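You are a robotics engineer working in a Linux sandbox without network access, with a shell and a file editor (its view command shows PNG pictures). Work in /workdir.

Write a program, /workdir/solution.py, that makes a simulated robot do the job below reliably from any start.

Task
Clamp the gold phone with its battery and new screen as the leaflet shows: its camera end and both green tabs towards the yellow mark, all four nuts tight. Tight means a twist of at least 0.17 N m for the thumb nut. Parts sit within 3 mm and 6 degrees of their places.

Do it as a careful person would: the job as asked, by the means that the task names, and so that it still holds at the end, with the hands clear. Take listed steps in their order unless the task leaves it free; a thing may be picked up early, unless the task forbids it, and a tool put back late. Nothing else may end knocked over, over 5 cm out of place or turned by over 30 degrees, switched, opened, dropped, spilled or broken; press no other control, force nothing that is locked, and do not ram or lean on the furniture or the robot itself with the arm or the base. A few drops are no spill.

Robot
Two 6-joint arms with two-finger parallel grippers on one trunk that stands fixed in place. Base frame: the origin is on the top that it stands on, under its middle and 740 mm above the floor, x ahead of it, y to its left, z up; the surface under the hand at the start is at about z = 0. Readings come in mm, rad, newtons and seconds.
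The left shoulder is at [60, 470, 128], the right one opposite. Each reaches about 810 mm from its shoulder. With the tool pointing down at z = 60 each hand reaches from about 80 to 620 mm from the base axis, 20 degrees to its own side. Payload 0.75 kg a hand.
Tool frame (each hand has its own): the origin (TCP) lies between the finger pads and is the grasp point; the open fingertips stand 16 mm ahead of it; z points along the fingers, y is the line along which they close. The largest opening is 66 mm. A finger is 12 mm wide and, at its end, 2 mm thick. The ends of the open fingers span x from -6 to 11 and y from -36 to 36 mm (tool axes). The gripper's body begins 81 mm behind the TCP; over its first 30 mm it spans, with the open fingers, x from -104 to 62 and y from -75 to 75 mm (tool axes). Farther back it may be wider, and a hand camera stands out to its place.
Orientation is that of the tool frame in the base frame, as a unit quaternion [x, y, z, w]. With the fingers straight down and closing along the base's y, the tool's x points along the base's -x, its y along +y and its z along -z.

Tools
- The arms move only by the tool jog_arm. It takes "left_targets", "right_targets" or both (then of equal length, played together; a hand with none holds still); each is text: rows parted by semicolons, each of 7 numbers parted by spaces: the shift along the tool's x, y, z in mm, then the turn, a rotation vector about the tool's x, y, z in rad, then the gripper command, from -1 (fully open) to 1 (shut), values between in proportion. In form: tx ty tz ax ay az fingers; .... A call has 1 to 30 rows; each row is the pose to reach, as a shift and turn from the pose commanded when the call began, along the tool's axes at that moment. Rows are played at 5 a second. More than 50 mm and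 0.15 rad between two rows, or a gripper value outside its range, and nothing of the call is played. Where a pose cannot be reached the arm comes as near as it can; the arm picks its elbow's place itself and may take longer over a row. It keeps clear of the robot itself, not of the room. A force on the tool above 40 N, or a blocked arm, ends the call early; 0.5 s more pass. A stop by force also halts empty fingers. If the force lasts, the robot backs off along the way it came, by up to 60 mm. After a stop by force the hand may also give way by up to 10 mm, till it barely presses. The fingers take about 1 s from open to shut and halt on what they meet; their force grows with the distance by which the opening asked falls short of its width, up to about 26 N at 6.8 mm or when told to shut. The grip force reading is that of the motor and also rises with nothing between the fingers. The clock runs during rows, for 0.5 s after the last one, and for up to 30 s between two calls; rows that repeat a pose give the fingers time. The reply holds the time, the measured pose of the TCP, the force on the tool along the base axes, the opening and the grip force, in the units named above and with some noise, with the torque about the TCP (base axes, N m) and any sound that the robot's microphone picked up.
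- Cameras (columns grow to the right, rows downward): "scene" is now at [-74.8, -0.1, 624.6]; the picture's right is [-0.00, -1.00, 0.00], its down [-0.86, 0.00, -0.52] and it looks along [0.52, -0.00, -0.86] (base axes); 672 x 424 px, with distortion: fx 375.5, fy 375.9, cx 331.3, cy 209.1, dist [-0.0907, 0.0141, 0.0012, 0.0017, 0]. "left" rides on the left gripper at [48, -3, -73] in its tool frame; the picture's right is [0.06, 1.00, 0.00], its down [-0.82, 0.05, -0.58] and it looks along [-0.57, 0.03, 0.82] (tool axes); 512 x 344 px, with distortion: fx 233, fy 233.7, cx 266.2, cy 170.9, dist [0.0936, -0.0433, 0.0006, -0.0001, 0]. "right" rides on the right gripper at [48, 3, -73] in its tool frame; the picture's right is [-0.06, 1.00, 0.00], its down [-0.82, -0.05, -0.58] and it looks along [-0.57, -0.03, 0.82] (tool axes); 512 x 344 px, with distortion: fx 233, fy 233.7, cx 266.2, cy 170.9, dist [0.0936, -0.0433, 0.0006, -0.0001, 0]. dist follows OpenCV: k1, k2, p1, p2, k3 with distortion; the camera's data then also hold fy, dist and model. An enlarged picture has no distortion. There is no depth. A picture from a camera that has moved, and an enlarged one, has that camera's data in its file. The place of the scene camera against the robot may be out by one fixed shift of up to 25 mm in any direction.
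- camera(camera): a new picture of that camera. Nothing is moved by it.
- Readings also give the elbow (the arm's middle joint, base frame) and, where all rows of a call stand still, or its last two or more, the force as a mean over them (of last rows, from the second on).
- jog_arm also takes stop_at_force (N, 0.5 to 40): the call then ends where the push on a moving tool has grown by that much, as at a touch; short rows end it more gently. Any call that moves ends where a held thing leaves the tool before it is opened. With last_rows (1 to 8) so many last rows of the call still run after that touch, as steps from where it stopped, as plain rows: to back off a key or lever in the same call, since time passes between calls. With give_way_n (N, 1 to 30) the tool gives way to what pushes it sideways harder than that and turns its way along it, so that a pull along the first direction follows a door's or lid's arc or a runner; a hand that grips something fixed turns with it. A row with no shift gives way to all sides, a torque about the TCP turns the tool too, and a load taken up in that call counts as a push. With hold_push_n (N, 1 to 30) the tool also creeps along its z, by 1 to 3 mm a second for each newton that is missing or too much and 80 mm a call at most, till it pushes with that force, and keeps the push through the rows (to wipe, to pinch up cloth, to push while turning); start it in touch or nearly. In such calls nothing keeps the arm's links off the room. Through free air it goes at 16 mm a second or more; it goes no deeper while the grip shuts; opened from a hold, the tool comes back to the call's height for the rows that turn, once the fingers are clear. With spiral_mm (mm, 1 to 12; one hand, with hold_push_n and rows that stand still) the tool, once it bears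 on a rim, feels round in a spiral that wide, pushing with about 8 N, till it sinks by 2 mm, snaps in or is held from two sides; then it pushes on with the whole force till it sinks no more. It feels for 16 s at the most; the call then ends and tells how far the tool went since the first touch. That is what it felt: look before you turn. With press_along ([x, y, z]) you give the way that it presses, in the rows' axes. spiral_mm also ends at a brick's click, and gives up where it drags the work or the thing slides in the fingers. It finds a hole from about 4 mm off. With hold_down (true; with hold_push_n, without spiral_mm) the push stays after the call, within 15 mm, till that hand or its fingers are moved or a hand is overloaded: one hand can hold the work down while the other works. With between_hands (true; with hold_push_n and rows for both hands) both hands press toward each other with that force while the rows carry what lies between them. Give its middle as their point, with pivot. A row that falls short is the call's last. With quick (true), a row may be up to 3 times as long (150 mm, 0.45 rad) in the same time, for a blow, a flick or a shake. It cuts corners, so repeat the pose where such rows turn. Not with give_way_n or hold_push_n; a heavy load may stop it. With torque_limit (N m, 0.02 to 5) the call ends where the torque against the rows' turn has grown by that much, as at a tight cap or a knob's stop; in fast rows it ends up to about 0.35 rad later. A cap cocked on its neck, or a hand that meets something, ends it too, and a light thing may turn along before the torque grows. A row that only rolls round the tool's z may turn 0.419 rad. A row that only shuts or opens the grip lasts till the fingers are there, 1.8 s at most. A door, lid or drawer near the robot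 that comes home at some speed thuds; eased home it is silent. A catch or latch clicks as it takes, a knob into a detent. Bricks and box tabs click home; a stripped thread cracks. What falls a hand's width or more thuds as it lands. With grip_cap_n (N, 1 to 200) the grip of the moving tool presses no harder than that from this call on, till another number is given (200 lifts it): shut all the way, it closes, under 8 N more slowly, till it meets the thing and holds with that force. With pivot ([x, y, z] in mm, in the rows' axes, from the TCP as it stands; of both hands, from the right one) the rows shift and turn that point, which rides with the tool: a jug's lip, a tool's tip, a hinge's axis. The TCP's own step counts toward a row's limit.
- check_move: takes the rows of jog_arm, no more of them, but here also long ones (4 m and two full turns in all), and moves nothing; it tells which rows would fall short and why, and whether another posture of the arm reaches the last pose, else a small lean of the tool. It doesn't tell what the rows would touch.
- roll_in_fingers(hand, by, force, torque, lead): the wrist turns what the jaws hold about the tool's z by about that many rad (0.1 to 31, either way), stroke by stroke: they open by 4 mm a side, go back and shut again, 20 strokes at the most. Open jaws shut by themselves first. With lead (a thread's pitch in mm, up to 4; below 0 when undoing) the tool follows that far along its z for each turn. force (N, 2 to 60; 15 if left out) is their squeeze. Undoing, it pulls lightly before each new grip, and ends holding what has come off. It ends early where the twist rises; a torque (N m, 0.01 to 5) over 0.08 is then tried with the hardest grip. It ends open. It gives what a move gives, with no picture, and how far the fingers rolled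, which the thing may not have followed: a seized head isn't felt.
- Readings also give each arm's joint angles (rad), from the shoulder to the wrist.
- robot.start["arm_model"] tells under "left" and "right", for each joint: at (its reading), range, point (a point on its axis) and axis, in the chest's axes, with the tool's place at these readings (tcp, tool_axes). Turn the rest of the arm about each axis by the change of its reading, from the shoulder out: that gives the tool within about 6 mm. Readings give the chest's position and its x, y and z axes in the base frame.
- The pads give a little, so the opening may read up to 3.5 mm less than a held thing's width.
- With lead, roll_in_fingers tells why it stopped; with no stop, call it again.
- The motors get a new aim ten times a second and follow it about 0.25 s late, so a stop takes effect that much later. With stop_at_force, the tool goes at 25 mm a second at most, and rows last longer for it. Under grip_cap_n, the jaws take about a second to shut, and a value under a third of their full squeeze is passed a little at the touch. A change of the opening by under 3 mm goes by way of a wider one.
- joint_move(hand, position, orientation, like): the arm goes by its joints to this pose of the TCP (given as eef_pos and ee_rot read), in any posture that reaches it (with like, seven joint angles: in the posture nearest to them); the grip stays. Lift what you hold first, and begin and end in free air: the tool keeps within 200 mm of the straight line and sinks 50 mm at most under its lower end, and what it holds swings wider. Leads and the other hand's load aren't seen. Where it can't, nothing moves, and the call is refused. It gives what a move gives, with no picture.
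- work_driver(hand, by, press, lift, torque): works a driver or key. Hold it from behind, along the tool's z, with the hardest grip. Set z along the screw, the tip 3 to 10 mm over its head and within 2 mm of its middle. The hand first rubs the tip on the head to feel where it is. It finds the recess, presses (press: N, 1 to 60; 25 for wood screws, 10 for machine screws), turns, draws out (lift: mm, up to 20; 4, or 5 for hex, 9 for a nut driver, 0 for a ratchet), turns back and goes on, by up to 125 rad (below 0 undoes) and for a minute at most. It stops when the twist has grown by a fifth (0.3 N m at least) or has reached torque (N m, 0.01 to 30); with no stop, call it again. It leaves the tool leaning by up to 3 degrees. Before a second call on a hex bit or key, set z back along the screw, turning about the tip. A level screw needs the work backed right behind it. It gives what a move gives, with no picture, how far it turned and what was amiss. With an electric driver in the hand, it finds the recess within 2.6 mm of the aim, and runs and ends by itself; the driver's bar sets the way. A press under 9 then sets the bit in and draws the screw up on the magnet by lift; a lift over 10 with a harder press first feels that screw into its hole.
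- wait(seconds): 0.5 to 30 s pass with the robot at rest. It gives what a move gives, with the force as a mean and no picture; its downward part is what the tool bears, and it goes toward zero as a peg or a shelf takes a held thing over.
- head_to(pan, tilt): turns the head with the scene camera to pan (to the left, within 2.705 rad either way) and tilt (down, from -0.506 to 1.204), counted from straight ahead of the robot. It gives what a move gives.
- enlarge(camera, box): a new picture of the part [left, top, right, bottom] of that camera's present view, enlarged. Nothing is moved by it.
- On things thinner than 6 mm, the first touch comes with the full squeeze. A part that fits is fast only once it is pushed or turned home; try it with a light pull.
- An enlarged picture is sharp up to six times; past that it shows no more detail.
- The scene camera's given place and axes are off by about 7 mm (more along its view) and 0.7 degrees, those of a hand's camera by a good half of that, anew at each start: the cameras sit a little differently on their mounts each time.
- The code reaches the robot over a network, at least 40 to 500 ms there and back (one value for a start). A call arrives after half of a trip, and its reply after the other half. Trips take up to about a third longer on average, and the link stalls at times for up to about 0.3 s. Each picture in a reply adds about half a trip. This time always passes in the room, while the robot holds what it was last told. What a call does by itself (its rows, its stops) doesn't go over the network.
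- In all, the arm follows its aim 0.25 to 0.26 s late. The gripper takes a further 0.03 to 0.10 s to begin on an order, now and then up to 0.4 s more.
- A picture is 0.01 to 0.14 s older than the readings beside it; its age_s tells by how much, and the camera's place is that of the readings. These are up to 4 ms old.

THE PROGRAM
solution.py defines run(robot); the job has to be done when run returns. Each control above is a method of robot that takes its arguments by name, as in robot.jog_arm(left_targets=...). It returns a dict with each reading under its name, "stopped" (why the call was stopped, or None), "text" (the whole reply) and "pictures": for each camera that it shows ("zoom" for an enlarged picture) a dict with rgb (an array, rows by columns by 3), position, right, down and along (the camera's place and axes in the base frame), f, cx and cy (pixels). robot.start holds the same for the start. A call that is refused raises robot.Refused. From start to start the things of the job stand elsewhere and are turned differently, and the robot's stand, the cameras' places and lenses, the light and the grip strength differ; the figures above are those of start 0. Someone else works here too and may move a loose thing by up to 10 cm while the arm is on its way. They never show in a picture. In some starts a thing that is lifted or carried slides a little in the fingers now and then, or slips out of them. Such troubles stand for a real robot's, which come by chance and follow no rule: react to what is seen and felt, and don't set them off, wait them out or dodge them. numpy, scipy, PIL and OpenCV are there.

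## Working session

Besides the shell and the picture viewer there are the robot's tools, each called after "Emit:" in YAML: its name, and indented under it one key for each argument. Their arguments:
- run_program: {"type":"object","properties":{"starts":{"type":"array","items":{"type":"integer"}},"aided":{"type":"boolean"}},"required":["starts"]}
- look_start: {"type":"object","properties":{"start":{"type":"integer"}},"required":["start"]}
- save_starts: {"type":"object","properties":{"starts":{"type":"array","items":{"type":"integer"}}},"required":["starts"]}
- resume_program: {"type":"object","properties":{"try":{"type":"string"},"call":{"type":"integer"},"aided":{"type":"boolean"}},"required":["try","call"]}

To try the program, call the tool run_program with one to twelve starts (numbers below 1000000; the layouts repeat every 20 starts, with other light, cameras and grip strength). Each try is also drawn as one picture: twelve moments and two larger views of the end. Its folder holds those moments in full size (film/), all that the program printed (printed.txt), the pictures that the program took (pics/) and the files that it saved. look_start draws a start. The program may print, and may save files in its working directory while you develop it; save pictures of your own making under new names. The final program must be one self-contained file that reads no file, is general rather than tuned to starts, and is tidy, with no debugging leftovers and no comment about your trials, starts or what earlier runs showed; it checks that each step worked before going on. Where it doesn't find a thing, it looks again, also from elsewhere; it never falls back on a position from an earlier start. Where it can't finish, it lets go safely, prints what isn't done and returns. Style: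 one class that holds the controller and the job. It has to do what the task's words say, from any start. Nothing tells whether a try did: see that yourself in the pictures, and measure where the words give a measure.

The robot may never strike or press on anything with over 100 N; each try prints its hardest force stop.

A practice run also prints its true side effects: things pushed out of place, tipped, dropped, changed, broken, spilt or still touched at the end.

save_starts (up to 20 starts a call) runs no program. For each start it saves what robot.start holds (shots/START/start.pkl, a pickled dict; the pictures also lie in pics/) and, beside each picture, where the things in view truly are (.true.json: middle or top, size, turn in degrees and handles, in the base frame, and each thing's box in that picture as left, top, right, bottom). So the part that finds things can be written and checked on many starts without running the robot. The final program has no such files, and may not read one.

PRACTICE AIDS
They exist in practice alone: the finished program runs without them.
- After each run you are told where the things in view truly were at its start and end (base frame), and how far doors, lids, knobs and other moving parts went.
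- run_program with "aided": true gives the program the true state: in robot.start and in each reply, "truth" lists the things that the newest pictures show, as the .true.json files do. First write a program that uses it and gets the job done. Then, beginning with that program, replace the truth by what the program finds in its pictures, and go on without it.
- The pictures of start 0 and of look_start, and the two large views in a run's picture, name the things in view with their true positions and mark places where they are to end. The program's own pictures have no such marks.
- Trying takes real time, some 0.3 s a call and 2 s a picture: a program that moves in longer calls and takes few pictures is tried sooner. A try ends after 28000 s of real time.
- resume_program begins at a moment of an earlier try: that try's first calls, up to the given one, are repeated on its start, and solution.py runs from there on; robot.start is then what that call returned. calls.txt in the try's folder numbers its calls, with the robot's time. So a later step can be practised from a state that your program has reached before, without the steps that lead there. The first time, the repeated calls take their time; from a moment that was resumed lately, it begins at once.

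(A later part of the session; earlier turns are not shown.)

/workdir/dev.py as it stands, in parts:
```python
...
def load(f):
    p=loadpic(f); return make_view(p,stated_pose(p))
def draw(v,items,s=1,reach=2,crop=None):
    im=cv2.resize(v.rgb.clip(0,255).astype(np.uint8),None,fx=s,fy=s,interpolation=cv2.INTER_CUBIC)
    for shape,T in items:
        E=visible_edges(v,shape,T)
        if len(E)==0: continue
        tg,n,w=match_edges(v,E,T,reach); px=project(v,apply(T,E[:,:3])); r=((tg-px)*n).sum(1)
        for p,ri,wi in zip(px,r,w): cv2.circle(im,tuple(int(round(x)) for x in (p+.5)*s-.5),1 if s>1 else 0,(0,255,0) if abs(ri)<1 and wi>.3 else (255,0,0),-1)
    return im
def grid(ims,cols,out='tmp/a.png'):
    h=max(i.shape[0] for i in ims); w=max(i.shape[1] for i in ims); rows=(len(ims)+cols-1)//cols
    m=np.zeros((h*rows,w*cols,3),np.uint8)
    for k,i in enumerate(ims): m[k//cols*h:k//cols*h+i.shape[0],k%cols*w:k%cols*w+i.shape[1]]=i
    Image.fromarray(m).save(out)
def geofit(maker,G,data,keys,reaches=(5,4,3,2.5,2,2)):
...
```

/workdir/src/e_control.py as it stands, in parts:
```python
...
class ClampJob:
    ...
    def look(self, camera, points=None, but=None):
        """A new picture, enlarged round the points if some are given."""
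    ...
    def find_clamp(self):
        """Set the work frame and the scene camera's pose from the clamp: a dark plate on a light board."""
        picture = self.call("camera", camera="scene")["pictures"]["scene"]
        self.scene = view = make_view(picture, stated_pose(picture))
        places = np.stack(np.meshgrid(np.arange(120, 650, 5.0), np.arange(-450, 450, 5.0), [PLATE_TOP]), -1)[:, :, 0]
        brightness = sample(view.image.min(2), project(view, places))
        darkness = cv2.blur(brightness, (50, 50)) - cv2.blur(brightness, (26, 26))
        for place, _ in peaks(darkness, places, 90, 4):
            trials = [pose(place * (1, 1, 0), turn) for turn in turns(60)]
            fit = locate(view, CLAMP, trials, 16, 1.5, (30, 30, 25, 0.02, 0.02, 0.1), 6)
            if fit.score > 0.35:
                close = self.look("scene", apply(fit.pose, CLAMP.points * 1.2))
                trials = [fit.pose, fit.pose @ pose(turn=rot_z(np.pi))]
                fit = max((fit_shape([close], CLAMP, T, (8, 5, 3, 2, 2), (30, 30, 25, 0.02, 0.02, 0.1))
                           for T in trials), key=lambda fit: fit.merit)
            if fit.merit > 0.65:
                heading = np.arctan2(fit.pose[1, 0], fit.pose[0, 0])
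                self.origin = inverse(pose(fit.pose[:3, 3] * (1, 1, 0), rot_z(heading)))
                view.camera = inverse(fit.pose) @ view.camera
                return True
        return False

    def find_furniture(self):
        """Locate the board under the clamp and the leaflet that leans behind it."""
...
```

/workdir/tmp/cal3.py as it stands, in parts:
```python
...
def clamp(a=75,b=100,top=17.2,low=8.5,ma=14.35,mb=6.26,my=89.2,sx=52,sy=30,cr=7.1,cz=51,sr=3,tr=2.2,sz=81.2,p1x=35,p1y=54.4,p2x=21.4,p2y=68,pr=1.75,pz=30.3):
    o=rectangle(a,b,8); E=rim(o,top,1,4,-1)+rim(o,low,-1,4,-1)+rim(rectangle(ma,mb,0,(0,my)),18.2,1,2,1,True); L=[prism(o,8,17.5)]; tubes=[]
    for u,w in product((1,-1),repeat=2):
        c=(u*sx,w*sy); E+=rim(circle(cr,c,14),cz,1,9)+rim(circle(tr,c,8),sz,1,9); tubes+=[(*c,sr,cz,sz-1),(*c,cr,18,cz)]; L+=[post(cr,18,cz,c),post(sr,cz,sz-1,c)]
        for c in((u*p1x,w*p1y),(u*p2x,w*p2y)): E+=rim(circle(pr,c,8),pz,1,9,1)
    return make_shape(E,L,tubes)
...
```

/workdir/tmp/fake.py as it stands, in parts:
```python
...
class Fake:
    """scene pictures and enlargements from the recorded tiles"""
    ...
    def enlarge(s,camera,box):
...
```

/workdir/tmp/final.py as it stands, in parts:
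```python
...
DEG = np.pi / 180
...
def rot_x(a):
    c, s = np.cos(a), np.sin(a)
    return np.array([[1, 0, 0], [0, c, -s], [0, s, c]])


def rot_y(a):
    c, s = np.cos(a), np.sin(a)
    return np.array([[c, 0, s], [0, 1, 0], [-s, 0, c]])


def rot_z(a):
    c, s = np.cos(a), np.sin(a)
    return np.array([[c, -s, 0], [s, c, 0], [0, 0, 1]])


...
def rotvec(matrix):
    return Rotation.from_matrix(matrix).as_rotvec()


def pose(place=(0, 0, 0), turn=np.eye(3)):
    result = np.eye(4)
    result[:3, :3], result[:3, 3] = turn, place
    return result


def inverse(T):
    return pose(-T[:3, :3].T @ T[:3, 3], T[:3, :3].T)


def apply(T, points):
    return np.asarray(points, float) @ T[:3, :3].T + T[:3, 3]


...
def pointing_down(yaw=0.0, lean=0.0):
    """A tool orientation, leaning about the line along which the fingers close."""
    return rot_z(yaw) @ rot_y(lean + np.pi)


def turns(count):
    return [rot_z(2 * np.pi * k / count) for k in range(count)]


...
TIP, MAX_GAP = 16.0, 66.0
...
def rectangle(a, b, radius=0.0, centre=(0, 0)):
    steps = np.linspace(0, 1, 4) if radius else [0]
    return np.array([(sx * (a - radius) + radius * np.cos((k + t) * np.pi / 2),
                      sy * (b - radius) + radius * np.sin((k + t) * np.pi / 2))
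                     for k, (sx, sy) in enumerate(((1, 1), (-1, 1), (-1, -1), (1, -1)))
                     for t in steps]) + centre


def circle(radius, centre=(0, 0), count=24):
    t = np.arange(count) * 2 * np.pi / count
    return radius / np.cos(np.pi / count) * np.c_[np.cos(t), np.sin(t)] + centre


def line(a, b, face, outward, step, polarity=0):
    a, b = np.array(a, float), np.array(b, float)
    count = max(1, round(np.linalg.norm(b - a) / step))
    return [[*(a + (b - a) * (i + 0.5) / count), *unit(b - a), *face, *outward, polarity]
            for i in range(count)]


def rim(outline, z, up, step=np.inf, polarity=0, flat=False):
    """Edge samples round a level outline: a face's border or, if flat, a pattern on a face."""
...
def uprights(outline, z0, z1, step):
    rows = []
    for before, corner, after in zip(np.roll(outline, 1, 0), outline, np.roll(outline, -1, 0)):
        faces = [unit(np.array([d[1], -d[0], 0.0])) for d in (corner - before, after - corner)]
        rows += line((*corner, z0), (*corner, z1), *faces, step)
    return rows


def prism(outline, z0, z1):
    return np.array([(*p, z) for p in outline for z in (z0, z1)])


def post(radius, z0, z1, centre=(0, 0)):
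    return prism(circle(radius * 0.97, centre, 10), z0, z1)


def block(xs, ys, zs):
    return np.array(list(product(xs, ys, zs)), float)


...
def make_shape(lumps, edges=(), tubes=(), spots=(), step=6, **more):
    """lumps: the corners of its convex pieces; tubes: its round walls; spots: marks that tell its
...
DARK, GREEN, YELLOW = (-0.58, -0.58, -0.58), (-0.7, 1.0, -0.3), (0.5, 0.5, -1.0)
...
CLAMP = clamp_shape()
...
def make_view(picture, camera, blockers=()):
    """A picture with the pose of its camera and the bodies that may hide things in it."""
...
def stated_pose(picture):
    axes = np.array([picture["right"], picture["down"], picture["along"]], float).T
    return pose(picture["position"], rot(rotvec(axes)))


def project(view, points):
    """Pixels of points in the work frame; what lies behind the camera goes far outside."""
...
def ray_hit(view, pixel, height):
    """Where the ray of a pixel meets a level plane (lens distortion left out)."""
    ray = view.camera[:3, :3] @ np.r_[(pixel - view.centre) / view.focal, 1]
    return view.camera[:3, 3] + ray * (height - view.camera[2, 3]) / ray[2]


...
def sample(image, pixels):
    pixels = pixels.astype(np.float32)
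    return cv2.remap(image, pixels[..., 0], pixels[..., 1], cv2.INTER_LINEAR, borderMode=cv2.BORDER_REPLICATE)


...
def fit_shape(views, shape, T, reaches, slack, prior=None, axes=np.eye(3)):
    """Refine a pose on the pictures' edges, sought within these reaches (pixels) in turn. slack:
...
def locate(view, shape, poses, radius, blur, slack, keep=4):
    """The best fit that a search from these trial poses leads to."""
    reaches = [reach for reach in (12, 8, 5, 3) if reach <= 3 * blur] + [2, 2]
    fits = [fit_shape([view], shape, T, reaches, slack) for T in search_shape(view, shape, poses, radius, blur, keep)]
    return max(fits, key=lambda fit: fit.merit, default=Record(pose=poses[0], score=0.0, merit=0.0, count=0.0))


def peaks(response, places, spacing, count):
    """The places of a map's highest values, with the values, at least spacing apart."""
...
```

View /workdir/tmp/a.png

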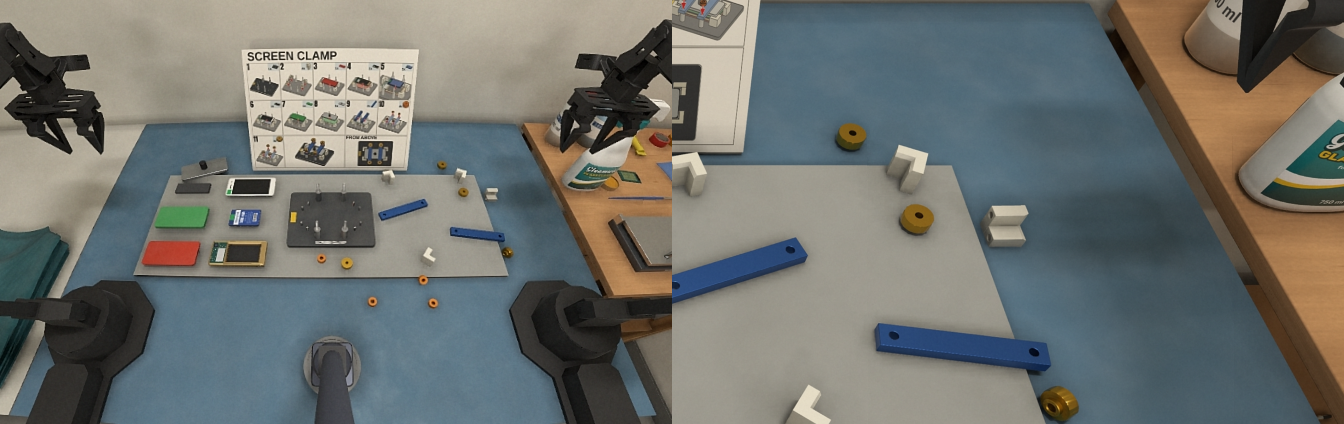

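```bash
cd /workdir; cat > tmp/c1.py <<'EOF'
exec(open('tmp/fake.py').read())
C={}; ims=[]
for k in range(10):
    F=Fake(f'runs/009_start{k}'); p=F.scene['pictures']['scene']; v=make_view(p,stated_pose(p)); ims.append(p['rgb'][40:350,60:620])
grid([cv2.resize(i,None,fx=.85,fy=.85,interpolation=cv2.INTER_AREA) for i in ims[:9]],3)
EOF
python3 tmp/c1.py
```

```text
(no output)
```

View /workdir/tmp/a.png

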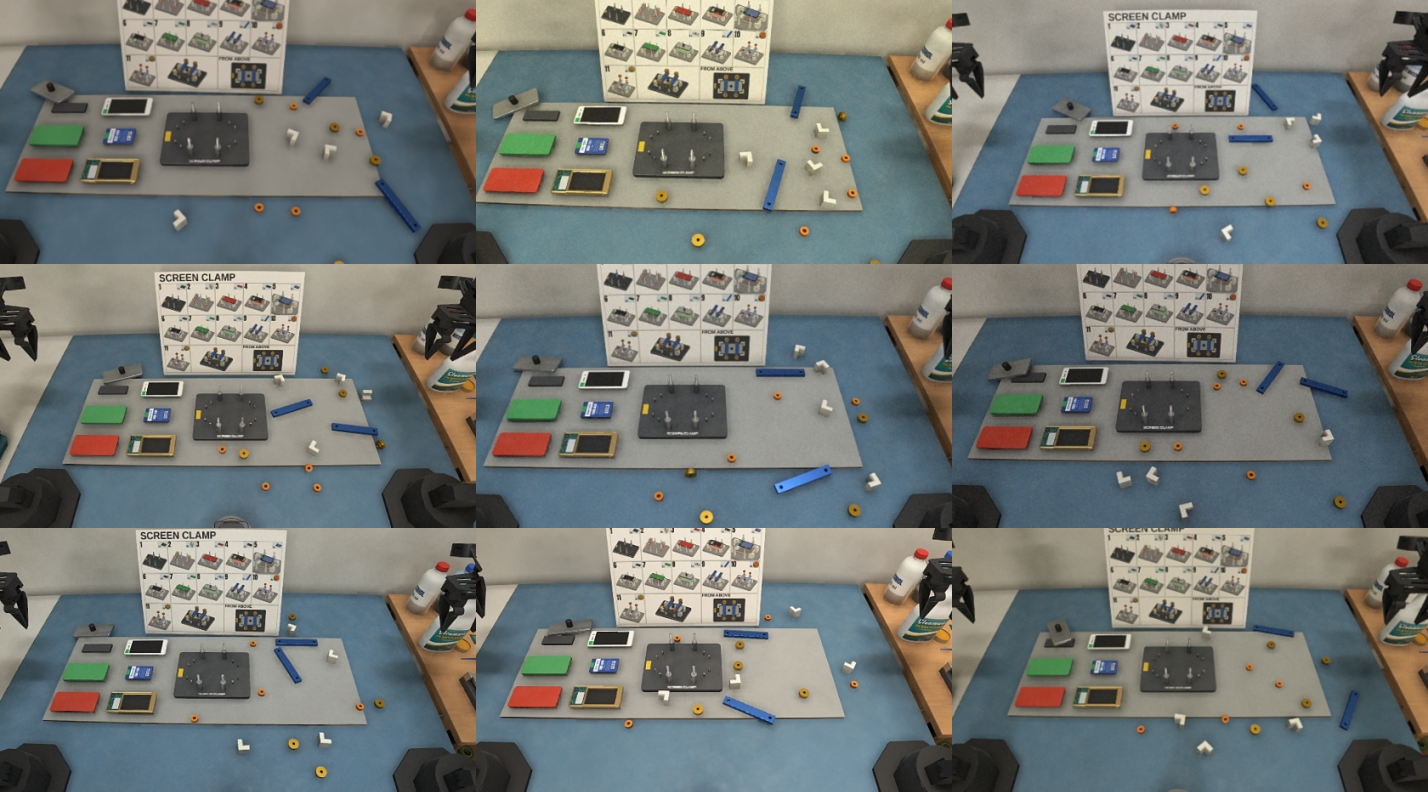

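```bash
cd /workdir; cat > src/c_parts.py <<'EOF'

# ---------------------------------------------------------------- the parts
# A part's frame has its origin under its middle, with z up as it sits in the clamp.

HALF_TURN, FLIP = rot_z(np.pi), rot_y(np.pi)
PAD = np.array([3.0, 0.0, TIP])


def grips(width, middle, extent, tips, leans=(0, 15, 30, 45), turn=np.eye(3), cost=0.0):
    """Ways to take a part across its y axis (after the turn). The pads meet a face with this middle and
    extent; tips: how far above the face's lower edge the fingertips end, the best first."""
    result = []
    for lean, side, (rank, tip) in product({*leans, *(-lean for lean in leans)}, (0, np.pi), enumerate(tips)):
        tool = rot_y(lean * DEG) @ pointing_down(side)
        place = middle + tool[:, 2] * (abs(tool[:, 2]) @ extent - tip)
        result.append(Record(pose=pose(turn=turn) @ pose(place, tool) @ pose(-PAD), width=width,
                             cost=cost + 0.5 * rank + (lean / 30) ** 2))
    return result


def make_kind(lumps, edges, tubes=(), spots=(), spins=(np.eye(3),), stances=(np.eye(3),), **more):
    """spins: the turns that leave it looking the same; stances: the ways it can stand on a table;
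    colour: red and blue against green, and brightness, as logarithms against the board's grey."""
    shape = make_shape(lumps, edges, tubes, spots, stances=stances, **more)
    shape.spins = [pose(shape.middle, spin) @ pose(-shape.middle) for spin in spins]
    shape.radius = np.linalg.norm(shape.points - shape.middle, axis=1).max()
    return shape


def corner_stop():
    def outline(leg):
        return np.array([(0, 0), (25, 0), (25, leg), (leg, leg), (leg, 25), (0, 25)]) - 12.5

    holes = ((6.1, -7.5), (-7.5, 6.1))
    edges = rim(outline(8.5), 28, 1, 1.5) + rim(outline(10), 0, -1, 1.5) + uprights(outline(10), 0, 25, 1.5)
    edges += line((12.5, -2.5, 25), (-2.5, -2.5, 25), (0, 1, 0), (0, 0.85, 0.5), 1.5)
    edges += line((-2.5, 12.5, 25), (-2.5, -2.5, 25), (1, 0, 0), (0.85, 0, 0.5), 1.5)
    edges += [row for hole in holes for row in rim(circle(2.9, hole, 10), 0, -1, polarity=-1, flat=True)]
    leg = np.vstack([block((-12.5, 12.5), (-12.5, -2.5), (0, 25)), block((-12.5, 12.5), (-12.5, -4), [28])])
    leans = (0, 15, 30, 45, 60, 120, 135, 150, 180)
    return make_kind([leg, leg[:, [1, 0, 2]]], edges, spots=[((*hole, 0), (-7.5, -7.5, 0), -1, DARK) for hole in holes],
                     stances=[np.eye(3), rot_x(90 * DEG), rot_y(-90 * DEG), FLIP], colour=(0, 0, 0.4), force=20,
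                     grips=grips(25, (-7.5, 0, 14), (5, 0, 14), (7, 11, 14), leans)
                     + grips(25, (7.5, 0, 14), (5, 0, 14), (7, 11, 14), leans, rot_z(90 * DEG)))


def slab(half, height, corner, tips, details=(), lumps=(), **more):
    outline = rectangle(*half, corner)
    edges = rim(outline, height - 0.3, 1, 3) + rim(outline, 0.3, -1, 3) + list(details)
    more.setdefault("grips", [])
    more["grips"] += grips(2 * half[0], (0, 0, height / 2), (0, 0, height / 2), tips, (0, 15), rot_z(90 * DEG))
    return make_kind([prism(outline, 0, height), *lumps], edges, **more)


def pattern(outline, z, polarity=0):
    return rim(outline, z, 1, 3, polarity, True)


def cross_bar():
    holes = [row for y in (52, -52) for z, up in ((10, 1), (0, -1))
             for row in rim(circle(3.7, (0, y), 12), z, up, flat=True)]
    aside = [grip for x in (-18, 18) for grip in grips(20, (x, 0, 5), (0, 0, 5), (2, 4), (0, 15, 30), rot_z(90 * DEG), 0.3)]
    return slab((10, 63), 10, 0, (2, 4), holes, spins=[np.eye(3), HALF_TURN, FLIP, FLIP @ HALF_TURN],
                stances=[np.eye(3), rot_y(90 * DEG)], grips=aside, colour=(-1, 0.6, -0.6), force=20)


def pressure_plate():
    knob = rim(circle(9), 27.5, 1) + pattern(circle(9), 8, -1)
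    by_knob = [grip for turn in turns(12)[:6] for grip in grips(18, (0, 0, 18), (0, 0, 10), (3,), (0, 15), turn)]
    return slab((29, 62), 8, 5.5, (), knob, [post(9, 8, 27.5)], tubes=[(0, 0, 9, 8, 27.5)],
                spins=[np.eye(3), HALF_TURN], grips=by_knob, colour=(0, 0, -1.2), force=200)


def ring():
    edges = rim(circle(9, count=36), 9.7, 1) + rim(circle(9, count=36), 0.3, -1)
    edges += rim(circle(3.5, count=16), 10, 1, flat=True) + rim(circle(3.5, count=16), 0, -1, flat=True)
    return make_kind([post(9, 0, 10)], edges, [(0, 0, 9, 0, 10)], spins=turns(24) + [turn @ FLIP for turn in turns(24)],
                     stances=[np.eye(3), rot_x(90 * DEG)], colour=(0.7, -0.9, 0), force=8,
                     grips=grips(18, (0, 0, 5), (0, 0, 5), (1.5, 3.5)))


def thumb_nut():
    edges = rim(circle(12, count=36), 13.7, 1) + rim(circle(12, count=36), 4, -1) + rim(circle(6.7), 0, -1)
    edges += rim(circle(3.3, count=16), 14, 1, flat=True) + rim(circle(3.3, count=16), 0, -1, flat=True)
    return make_kind([post(12, 4, 14), post(6.7, 0, 4)], edges, [(0, 0, 12, 4, 14)], spins=turns(24),
                     stances=[np.eye(3), rot_x(90 * DEG), FLIP], colour=(0.3, -1.2, -0.3), force=20,
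                     grips=grips(24, (0, 0, 9), (0, 0, 5), (0, 3), (0, 15, 30, 45, 60, 120, 135, 150, 180)))


EITHER_WAY = [np.eye(3), HALF_TURN, FLIP, FLIP @ HALF_TURN]
KINDS = {
    "corner stop": corner_stop(),
    "silicone mat": slab((29, 62), 5, 5, (1, 2), spins=EITHER_WAY, colour=(1.2, 0, -0.5), force=8),
    "gold phone": slab((29, 62), 8, 4, (1.5, 3), pattern(rectangle(23, 37, 0, (0, -9)), 7.5, -1)
                       + pattern(rectangle(26.1, 13.4, 0, (0, 46.6)), 8), colour=(0.2, -0.7, 0), force=20,
                       spots=[((x, 40, 8), (x, -52, 8), 1, GREEN) for x in (-22, 22)]),
    "battery": slab((22, 36), 5, 2, (1.5,), colour=(-0.8, 0.6, -0.4), force=12,
                    spots=[((0, 33, 5), (0, -33, 5), 1, GREEN)]),
    "new screen": slab((29, 62), 3, 6, (-1.5, -0.5), pattern(rectangle(24.8, 47.2, 0, (0, -1.2)), 3, -1),
                       colour=(0, 0, 0.4), force=12, spots=[((-18, 56, 3), (18, -56, 3), 1, GREEN)]),
    "foam pad": slab((29, 62), 8, 5, (1.5, 3), spins=EITHER_WAY, colour=(-0.8, -0.6, -0.2), force=6),
    "pressure plate": pressure_plate(),
    "cross bar": cross_bar(),
    "buffer ring": ring(),
    "thumb nut": thumb_nut(),
}

EOF
cat > tmp/c2.py <<'EOF'
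exec(open('tmp/fake.py').read())
N={'corner stop':'corner stop','silicone mat':'silicone mat','blue battery':'battery','gold phone body':'gold phone','new screen':'new screen','foam pad':'foam pad','pressure plate':'pressure plate','cross bar':'cross bar','buffer ring':'buffer ring','thumb nut':'thumb nut'}
F=Fake('runs/009_start3'); p=F.scene['pictures']['scene']; v=make_view(p,stated_pose(p)); ims=[]
for t in F.truth:
    k=N[t['name']]
    if k in('battery','gold phone','new screen'):
        print(t)
        c=np.array(t['centre']); u=project(v,c); w=make_view(F.enlarge('scene',[u[0]-42,u[1]-26.5,u[0]+42,u[1]+26.5])['pictures']['zoom'],v.camera); sh=KINDS[k]
        f=locate(w,sh,[pose(c,R)@pose(-sh.middle) for R in turns(4)],60,3,(30,30,30,.1,.1,.1),8); print(k,f.score,f.merit,np.degrees(rotvec(f.pose[:3,:3])))
        xs,ys=np.meshgrid(np.arange(-32,32,.2),np.arange(66,-66,-.2)); im=sample(w.rgb,project(w,apply(f.pose,np.stack([xs,ys,xs*0+sh.middle[2]*2],-1)))).astype(np.uint8)
        for m,pl,_,_ in sh.spots:
            for q,col in((m,(255,0,0)),(pl,(255,0,255))): cv2.circle(im,(int((q[0]+32)*5),int((66-q[1])*5)),6,col,1)
        ims.append(im)
grid(ims,3)
EOF
python3 tmp/c2.py
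```

```text
{'name': 'blue battery', 'centre': [322.0, 206.0, 18.0], 'size': [72.0, 44.0, 5.0], 'yaw': -90.0, 'tilt': 0, 'foot_top_z': [16.0, 21.0]}
battery 0.7200268705240498 0.9200268705240497 [-0.6  -2.03 -0.31]
{'name': 'gold phone body', 'centre': [227.0, 206.0, 20.0], 'size': [124.0, 58.0, 8.0], 'yaw': -90.0, 'tilt': 0, 'foot_top_z': [16.0, 24.0]}
gold phone 0.4486916979997252 0.517806564256439 [-2.6  -1.25 -1.18]
{'name': 'new screen', 'centre': [417.0, 206.0, 18.0], 'size': [124.0, 58.0, 3.0], 'yaw': -90.0, 'tilt': 0, 'foot_top_z': [16.0, 19.0]}
new screen 0.6051575972392879 0.8051575972392879 [1.49 3.54 1.4 ]
```

View /workdir/tmp/a.png

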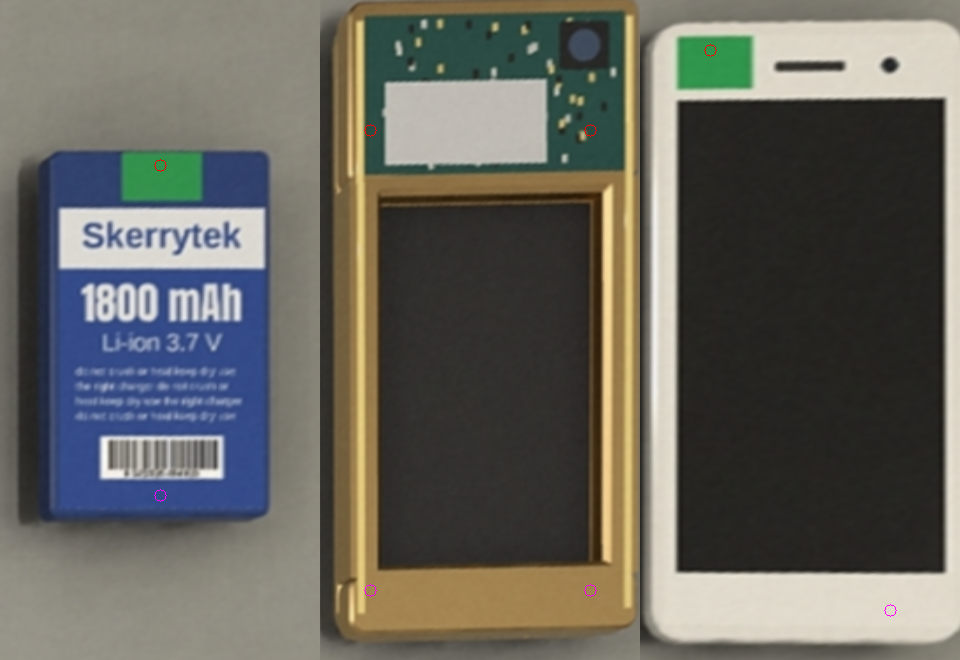

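```bash
cd /workdir; cat > tmp/c3.py <<'EOF'
exec(open('tmp/fake.py').read())
def phone(a=28.8,b=61.8,wa=23.7,wb=38,wy=-11.5,pa=26,pb=15.7,py=44.3,sx=-5.8,sy=38.7,sa=16,sb=8.1,cx=17.6,cy=53.6,ca=4.9):
    o=rectangle(a,b,4); E=rim(o,7.7,1,3)+rim(o,.3,-1,3)+pattern(rectangle(wa,wb,0,(0,wy)),8)+pattern(rectangle(pa,pb,0,(0,py)),8,-1)+pattern(rectangle(sa,sb,0,(sx,sy)),8,1)+pattern(rectangle(ca,ca,0,(cx,cy)),8,-1)
    return make_shape([prism(o,0,8)],E)
data=[]; sl=(20,20,20,.1,.1,.1)
for k in range(0,10,2):
    F=Fake(f'runs/009_start{k}'); p=F.scene['pictures']['scene']; v=make_view(p,stated_pose(p))
    t=[t for t in F.truth if 'gold' in t['name']][0]; c=np.array(t['centre']); u=project(v,c); w=make_view(F.enlarge('scene',[u[0]-50,u[1]-31.5,u[0]+50,u[1]+31.5])['pictures']['zoom'],v.camera); sh=phone()
    f=locate(w,sh,[pose(c,R)@pose(-sh.middle) for R in (rot_z(-.03),rot_z(0),rot_z(.03))],60,3,sl,8); data.append([w,f.pose,sl]); print(round(f.score,2),end=' ')
v=load('runs/008_start3/pics/019_zoom.png'); c=ray_hit(v,np.array((245.,160)),20)
f=locate(v,sh,[pose(c,rot_z(a*DEG))@pose(-sh.middle) for a in (-6,-3,0,3,6)],30,4,sl,8); data.append([v,f.pose,sl]); print(f.score)
G=dict(a=28.8,b=61.8,wa=23.7,wb=38,wy=-11.5,pa=26,pb=15.7,py=44.3,sx=-5.8,sy=38.7,sa=16,sb=8.1,cx=17.6,cy=53.6,ca=4.9)
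G=geofit(phone,G,data,[k for k in G if k!='b'],(4,3,2.5,2,2))
print([round(fit_shape([d[0]],phone(**G),d[1],(2,2),sl).score,2) for d in data])
grid([draw(d[0],[(phone(**G),d[1])],1) for d in data[:1]]+[draw(v,[(phone(**G),data[-1][1])],2)[100:560]],2)
EOF
python3 tmp/c3.py
```

```text
0.53 0.56 0.59 0.68 0.59 0.6024707867731773
{'a': 28.94, 'wa': 23.58, 'wb': 37.65, 'wy': -12.11, 'pa': 26.0, 'pb': 15.39, 'py': 43.54, 'sx': -5.7, 'sy': 37.98, 'sa': 16.27, 'sb': 8.21, 'cx': 18.0, 'cy': 52.56, 'ca': 4.79}
[np.float64(0.67), np.float64(0.68), np.float64(0.64), np.float64(0.82), np.float64(0.7), np.float64(0.82)]
```

View /workdir/tmp/a.png

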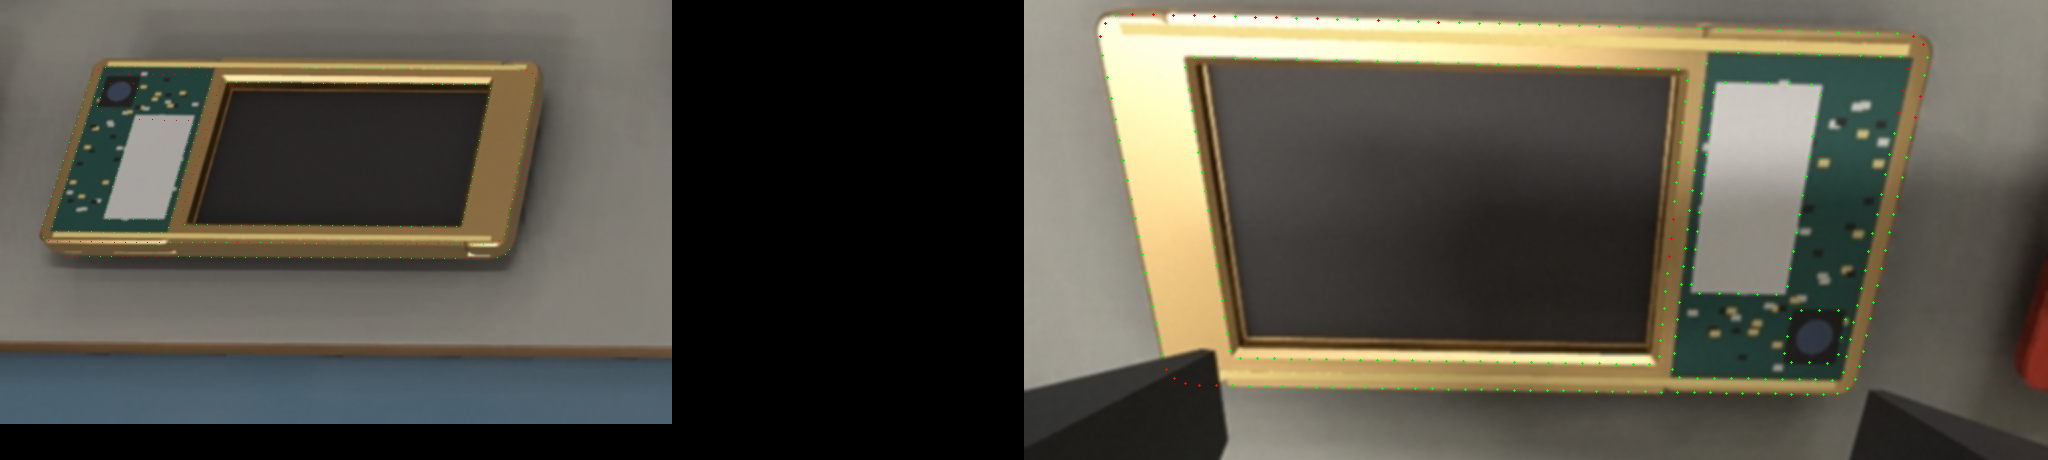

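```bash
cd /workdir; python3 - <<'EOF'
import re
s=open('src/c_parts.py').read()
a=s.index('    "gold phone": slab('); b=s.index('    "battery": slab(')
s=s[:a]+'''    "gold phone": slab((29, 62), 8, 4, (1.5, 3), pattern(rectangle(23.6, 37.6, 0, (0, BAY)), 8)
                       + pattern(rectangle(26, 15.4, 0, (0, 43.5)), 8, -1), colour=(0.2, -0.7, 0), force=20,
                       spots=[((x, y, 8), (x, -55, 8), 1, GREEN) for x in (-23.5, 23.5) for y in (31, 44)]),
'''+s[b:]
s=s.replace('PAD = np.array([3.0, 0.0, TIP])','PAD = np.array([3.0, 0.0, TIP])\nBAY = -12.0')
s=s.replace('''EITHER_WAY = [np.eye(3), HALF_TURN, FLIP, FLIP @ HALF_TURN]
''','').replace('PAD = np','EITHER_WAY = [np.eye(3), HALF_TURN, FLIP, FLIP @ HALF_TURN]\nPAD = np').replace('spins=[np.eye(3), HALF_TURN, FLIP, FLIP @ HALF_TURN],','spins=EITHER_WAY,')
s=s.replace('(0, 33, 5), (0, -33, 5)','(0, 31.5, 5), (0, -33, 5)').replace('(-18, 56, 3), (18, -56, 3)','(-17.5, 53.5, 3), (17.5, -54, 3)')
open('src/c_parts.py','w').write(s)
s=open('src/e_control.py').read()
a=s.index("        for place, _ in peaks(darkness, places, 90, 4):"); b=s.index("                heading = np.arctan2")
s=s[:a]+'''        slack = (30, 30, 25, 0.02, 0.02, 0.1)
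        for place, _ in peaks(darkness, places, 90, 4):
            close = self.look("scene", place + block((-130, 130), (-130, 130), (0, 60)))
            fit = locate(close, CLAMP, [pose(place * (1, 1, 0), turn) for turn in turns(72)], 40, 3, slack, 8)
            if fit.merit > 0.6:
'''+s[b:]
open('src/e_control.py','w').write(s)
EOF
cat > tmp/c4.py <<'EOF'
exec(open('tmp/fake.py').read())
N={'corner stop':'corner stop','silicone mat':'silicone mat','blue battery':'battery','gold phone body':'gold phone','new screen':'new screen','foam pad':'foam pad','pressure plate':'pressure plate','cross bar':'cross bar','buffer ring':'buffer ring','thumb nut':'thumb nut'}
_l=locate
def locate(v,sh,*a):
    f=_l(v,sh,*a); last.append((round(f.score,2),f.pose[:3,3].round().tolist())); return f
S={}; ims=[]
for k in range(10):
    last=[]; F=Fake(f'runs/009_start{k}'); j=ClampJob(F); t=time.time(); ok=j.find_clamp(),j.find_furniture(); print(ok,inverse(j.origin)[:3,3],last,round(time.time()-t,1))
    v=j.scene; board=np.median(sample(v.rgb,project(v,np.stack(np.meshgrid(np.arange(-130,130,8.),np.arange(-370,400,8.),[8]),-1)[:,:,0])).reshape(-1,3),axis=0)
    def feat(c): l=np.log((c+10)/(board+10)); return np.array([l[0]-l[1],l[2]-l[1],l.mean()])
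    col=lambda p:feat(sample(v.rgb,project(v,np.array([[p]])))[0,0])
    S.setdefault('table',[]).append(col((-200,200,0))); S.setdefault('clamp',[]).append(col((0,0,18)))
    for t in F.truth:
        n=N[t['name']]; c=apply(j.origin,t['centre']); R=rot_z((t['yaw']+(90 if n!='corner stop' else 0))*DEG)
        off={'corner stop':(-7.5,-7.5,14),'gold phone':(0,-56,4),'battery':(-17,0,2),'new screen':(0,-54,1),'pressure plate':(0,0,13),'buffer ring':(-6,0,3)}.get(n,(0,0,3))
        S.setdefault(n,[]).append(col(c+R@off))
    if k in(0,3): ims.append(draw(v,[(CLAMP,np.eye(4))]))
for n,x in S.items(): print(n,np.median(x,0),np.percentile(x,10,axis=0),np.percentile(x,90,axis=0))
EOF
python3 tmp/c4.py
```

```text
(False, np.False_) [0. 0. 0.] [(np.float64(0.25), [378.0, 117.0, 19.0]), (np.float64(0.18), [381.0, -6.0, 12.0]), (np.float64(0.21), [620.0, -34.0, -6.0]), (np.float64(0.06), [589.0, -199.0, 5.0]), (np.float64(0.08), [5.0, -41.0, -0.0]), (np.float64(0.29), [145.0, 39.0, -0.0])] 6.6
(False, np.False_) [0. 0. 0.] [(np.float64(0.15), [366.0, 54.0, 2.0]), (np.float64(0.23), [564.0, -51.0, 4.0]), (np.float64(0.08), [279.0, 427.0, -2.0]), (np.float64(0.27), [357.0, 121.0, 9.0]), (np.float64(0.15), [50.0, -3.0, -0.0]), (np.float64(0.37), [217.0, -18.0, 0.0])] 6.5
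(False, np.False_) [0. 0. 0.] [(np.float64(0.06), [540.0, -267.0, 2.0]), (np.float64(0.18), [331.0, 66.0, 8.0]), (np.float64(0.08), [120.0, -445.0, 6.0]), (np.float64(0.24), [549.0, -102.0, -2.0]), (np.float64(0.31), [31.0, 23.0, -0.0]), (np.float64(0.44), [193.0, -58.0, 0.0])] 6.8
(False, np.True_) [0. 0. 0.] [(np.float64(0.07), [124.0, -448.0, 6.0]), (np.float64(0.22), [576.0, -102.0, -2.0]), (np.float64(0.23), [351.0, 62.0, -3.0]), (np.float64(0.14), [342.0, -52.0, 9.0]), (np.float64(0.59), [41.0, 20.0, 0.0]), (np.float64(0.35), [200.0, 20.0, -0.0])] 7.0
(False, np.False_) [0. 0. 0.] [(np.float64(0.28), [354.0, 48.0, 15.0]), (np.float64(0.16), [585.0, -34.0, -3.0]), (np.float64(0.06), [287.0, 444.0, -8.0]), (np.float64(0.1), [133.0, 421.0, 25.0]), (np.float64(0.1), [39.0, -15.0, -0.0]), (np.float64(0.29), [130.0, 18.0, -0.0])] 6.9
(False, np.False_) [0. 0. 0.] [(np.float64(0.23), [604.0, -42.0, -1.0]), (np.float64(0.26), [382.0, 118.0, 3.0]), (np.float64(0.07), [297.0, 422.0, -2.0]), (np.float64(0.15), [375.0, -7.0, 1.0]), (np.float64(0.08), [-12.0, -42.0, -0.0]), (np.float64(0.29), [139.0, 16.0, -0.0])] 6.7
(False, np.False_) [0. 0. 0.] [(np.float64(0.27), [360.0, 109.0, 11.0]), (np.float64(0.23), [359.0, -11.0, 11.0]), (np.float64(0.16), [579.0, -44.0, 2.0]), (np.float64(0.08), [552.0, -197.0, -0.0]), (np.float64(0.14), [50.0, -21.0, 0.0]), (np.float64(0.38), [223.0, -35.0, 0.0])] 6.4
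(False, np.False_) [0. 0. 0.] [(np.float64(0.22), [400.0, 126.0, -5.0]), (np.float64(0.1), [104.0, -456.0, 5.0]), (np.float64(0.07), [303.0, 431.0, 1.0]), (np.float64(0.17), [646.0, 130.0, 0.0]), (np.float64(0.09), [44.0, -2.0, 0.0]), (np.float64(0.3), [145.0, 38.0, 0.0])] 6.5
(False, np.False_) [0. 0. 0.] [(np.float64(0.14), [396.0, -13.0, -2.0]), (np.float64(0.09), [367.0, -452.0, 2.0]), (np.float64(0.16), [643.0, -106.0, -2.0]), (np.float64(0.04), [554.0, -259.0, 6.0]), (np.float64(0.1), [50.0, 21.0, -0.0]), (np.float64(0.25), [143.0, 39.0, -0.0])] 6.4
(False, np.False_) [0. 0. 0.] [(np.float64(0.13), [372.0, 16.0, 7.0]), (np.float64(0.24), [576.0, -58.0, -4.0]), (np.float64(0.06), [576.0, -220.0, 1.0]), (np.float64(0.23), [357.0, 111.0, 9.0]), (np.float64(0.1), [40.0, -30.0, -0.0]), (np.float64(0.33), [225.0, -27.0, 0.0])] 6.2
table [ 0.01  0.   -0.01] [-0.01 -0.19 -0.66] [0.21 0.01 0.01]
clamp [ 0.19 -0.04 -0.46] [ 0.19 -0.05 -0.5 ] [ 0.21 -0.02 -0.38]
corner stop [ 0.23 -0.17  0.08] [ 0.01 -0.21 -0.1 ] [ 0.25 -0.    0.49]
silicone mat [ 1.16 -0.37 -0.32] [ 1.11 -0.41 -0.35] [ 1.19 -0.36 -0.26]
battery [ 0.22 -0.11 -0.12] [-0.05 -0.17 -0.27] [0.23 0.38 0.  ]
gold phone [ 0.3  -0.29 -0.  ] [ 0.23 -0.52 -0.19] [ 0.4  -0.18  0.06]
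new screen [ 0.23 -0.17  0.23] [ 0.23 -0.2  -0.04] [ 0.24 -0.17  0.65]
foam pad [-0.36 -0.6  -0.12] [-0.37 -0.61 -0.16] [-0.32 -0.57 -0.1 ]
pressure plate [ 0.22 -0.17 -0.28] [ 0.14 -0.2  -1.33] [ 0.24 -0.1  -0.19]
cross bar [-0.12  0.25 -0.36] [-0.26 -0.12 -0.58] [0.2  0.35 0.14]
buffer ring [ 0.25 -0.19 -0.04] [ 0.02 -0.55 -0.33] [ 0.56 -0.01  0.2 ]
```

```bash
cd /workdir; sed -i 's/brightness = sample(view.image.min(2), project(view, places))/brightness = sample(view.image.max(2), project(view, places))/; s/darkness = cv2.blur(brightness, (50, 50)) - cv2.blur(brightness, (26, 26))/darkness = cv2.blur(brightness, (64, 64)) - 2 * cv2.GaussianBlur(brightness, (0, 0), 10)/' src/e_control.py; sed -i 's/last.append((round(f.score,2),f.pose\[:3,3\].round().tolist()))/last.append((round(float(f.score),2),*f.pose[:2,3].round().astype(int).tolist()))/' tmp/c4.py; python3 tmp/c4.py
```

```text
(True, np.True_) [378.43  57.42   0.  ] [(0.69, 378, 57), (0.48, 5, 15), (0.69, 163, 25)] 1.8
(True, np.True_) [356.35  61.07   0.  ] [(0.74, 356, 61), (0.48, 5, 14), (0.65, 151, 13)] 1.8
(True, np.True_) [328.99   5.65   0.  ] [(0.08, 120, -445), (0.07, 109, 439), (0.74, 329, 6), (0.49, 5, 15), (0.64, 153, 15)] 4.8
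(True, np.True_) [335.94   1.28   0.  ] [(0.07, 119, 448), (0.07, 124, -448), (0.44, 336, 1), (0.47, 5, 41), (0.57, 165, 14)] 4.8
(True, np.True_) [376.4   55.33   0.  ] [(0.75, 376, 55), (0.49, 5, 37), (0.5, 158, 8)] 1.7
(True, np.True_) [373.46  56.26   0.  ] [(0.73, 373, 56), (0.47, 5, 14), (0.55, 157, 9)] 1.7
(True, np.True_) [360.04  48.93   0.  ] [(0.73, 360, 49), (0.48, 5, 14), (0.58, 157, 15)] 1.7
(False, np.False_) [0. 0. 0.] [(0.1, 104, -456), (0.37, 380, 62), (0.05, 505, 441), (0.09, 119, 454), (0.09, 44, -2), (0.3, 145, 38)] 6.1
(True, np.True_) [377.46  13.     0.  ] [(0.07, 107, -441), (0.47, 377, 13), (0.49, 5, 22), (0.56, 159, 3)] 3.0
(True, np.True_) [364.91  52.01   0.  ] [(0.71, 365, 52), (0.47, 5, 14), (0.46, 158, -2)] 1.8
table [-0.27  0.21 -0.19] [-0.27  0.18 -0.21] [-0.23  0.21 -0.14]
clamp [-0.02  0.07 -0.56] [-0.03  0.04 -0.58] [ 0.01  0.08 -0.49]
corner stop [-0.01  0.02 -0.08] [-0.23 -0.09 -0.34] [0.09 0.2  0.2 ]
silicone mat [ 0.92 -0.19 -0.47] [ 0.89 -0.24 -0.5 ] [ 0.95 -0.17 -0.4 ]
battery [-0.16  0.37 -0.38] [-0.28  0.   -0.57] [ 0.01  0.57 -0.07]
gold phone [ 0.15 -0.27 -0.18] [ 0.01 -0.33 -0.28] [ 0.17 -0.02 -0.04]
new screen [-0.    0.02  0.39] [-0.01 -0.01  0.08] [0.03 0.03 0.47]
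foam pad [-0.61 -0.42 -0.29] [-0.61 -0.44 -0.32] [-0.55 -0.4  -0.25]
pressure plate [-0.01  0.03 -0.96] [-0.16 -0.01 -1.24] [ 0.02  0.13 -0.32]
cross bar [-0.43  0.49 -0.65] [-0.47  0.19 -0.73] [-0.1   0.52 -0.11]
buffer ring [ 0.07 -0.05 -0.16] [-0.15 -0.57 -0.41] [0.4  0.17 0.05]
```

```bash
cd /workdir; cat > tmp/c5.py <<'EOF'
exec(open('tmp/fake.py').read())
_l=locate
def locate(v,sh,*a):
    f=_l(v,sh,*a); last.append((v,sh,f)); return f
ims=[]
for k in (7,3,0):
    last=[]; F=Fake(f'runs/009_start{k}'); j=ClampJob(F); ok=j.find_clamp()
    if k!=0:
        v,sh,f=max(last,key=lambda x:x[2].score); 
        if ok: v.camera=j.scene.camera; f.pose=np.eye(4)
        ims.append(draw(v,[(sh,f.pose)],2)[100:700,200:1100]); print(f.pose[:3,3],np.degrees(rotvec(f.pose[:3,:3])))
    else:
        j.find_furniture(); im=draw(j.scene,[(sh,f.pose) for v,sh,f in last[-2:]],3); ims+=[im[150:750,150:1050],im[250:850,1000:1900]]
grid([cv2.resize(i,None,fx=.8,fy=.8,interpolation=cv2.INTER_AREA) for i in ims],2)
EOF
python3 tmp/c5.py
```

```text
[379.86  62.48  16.44] [-0.82 -0.35 -0.86]
[0. 0. 0.] [0. 0. 0.]
```

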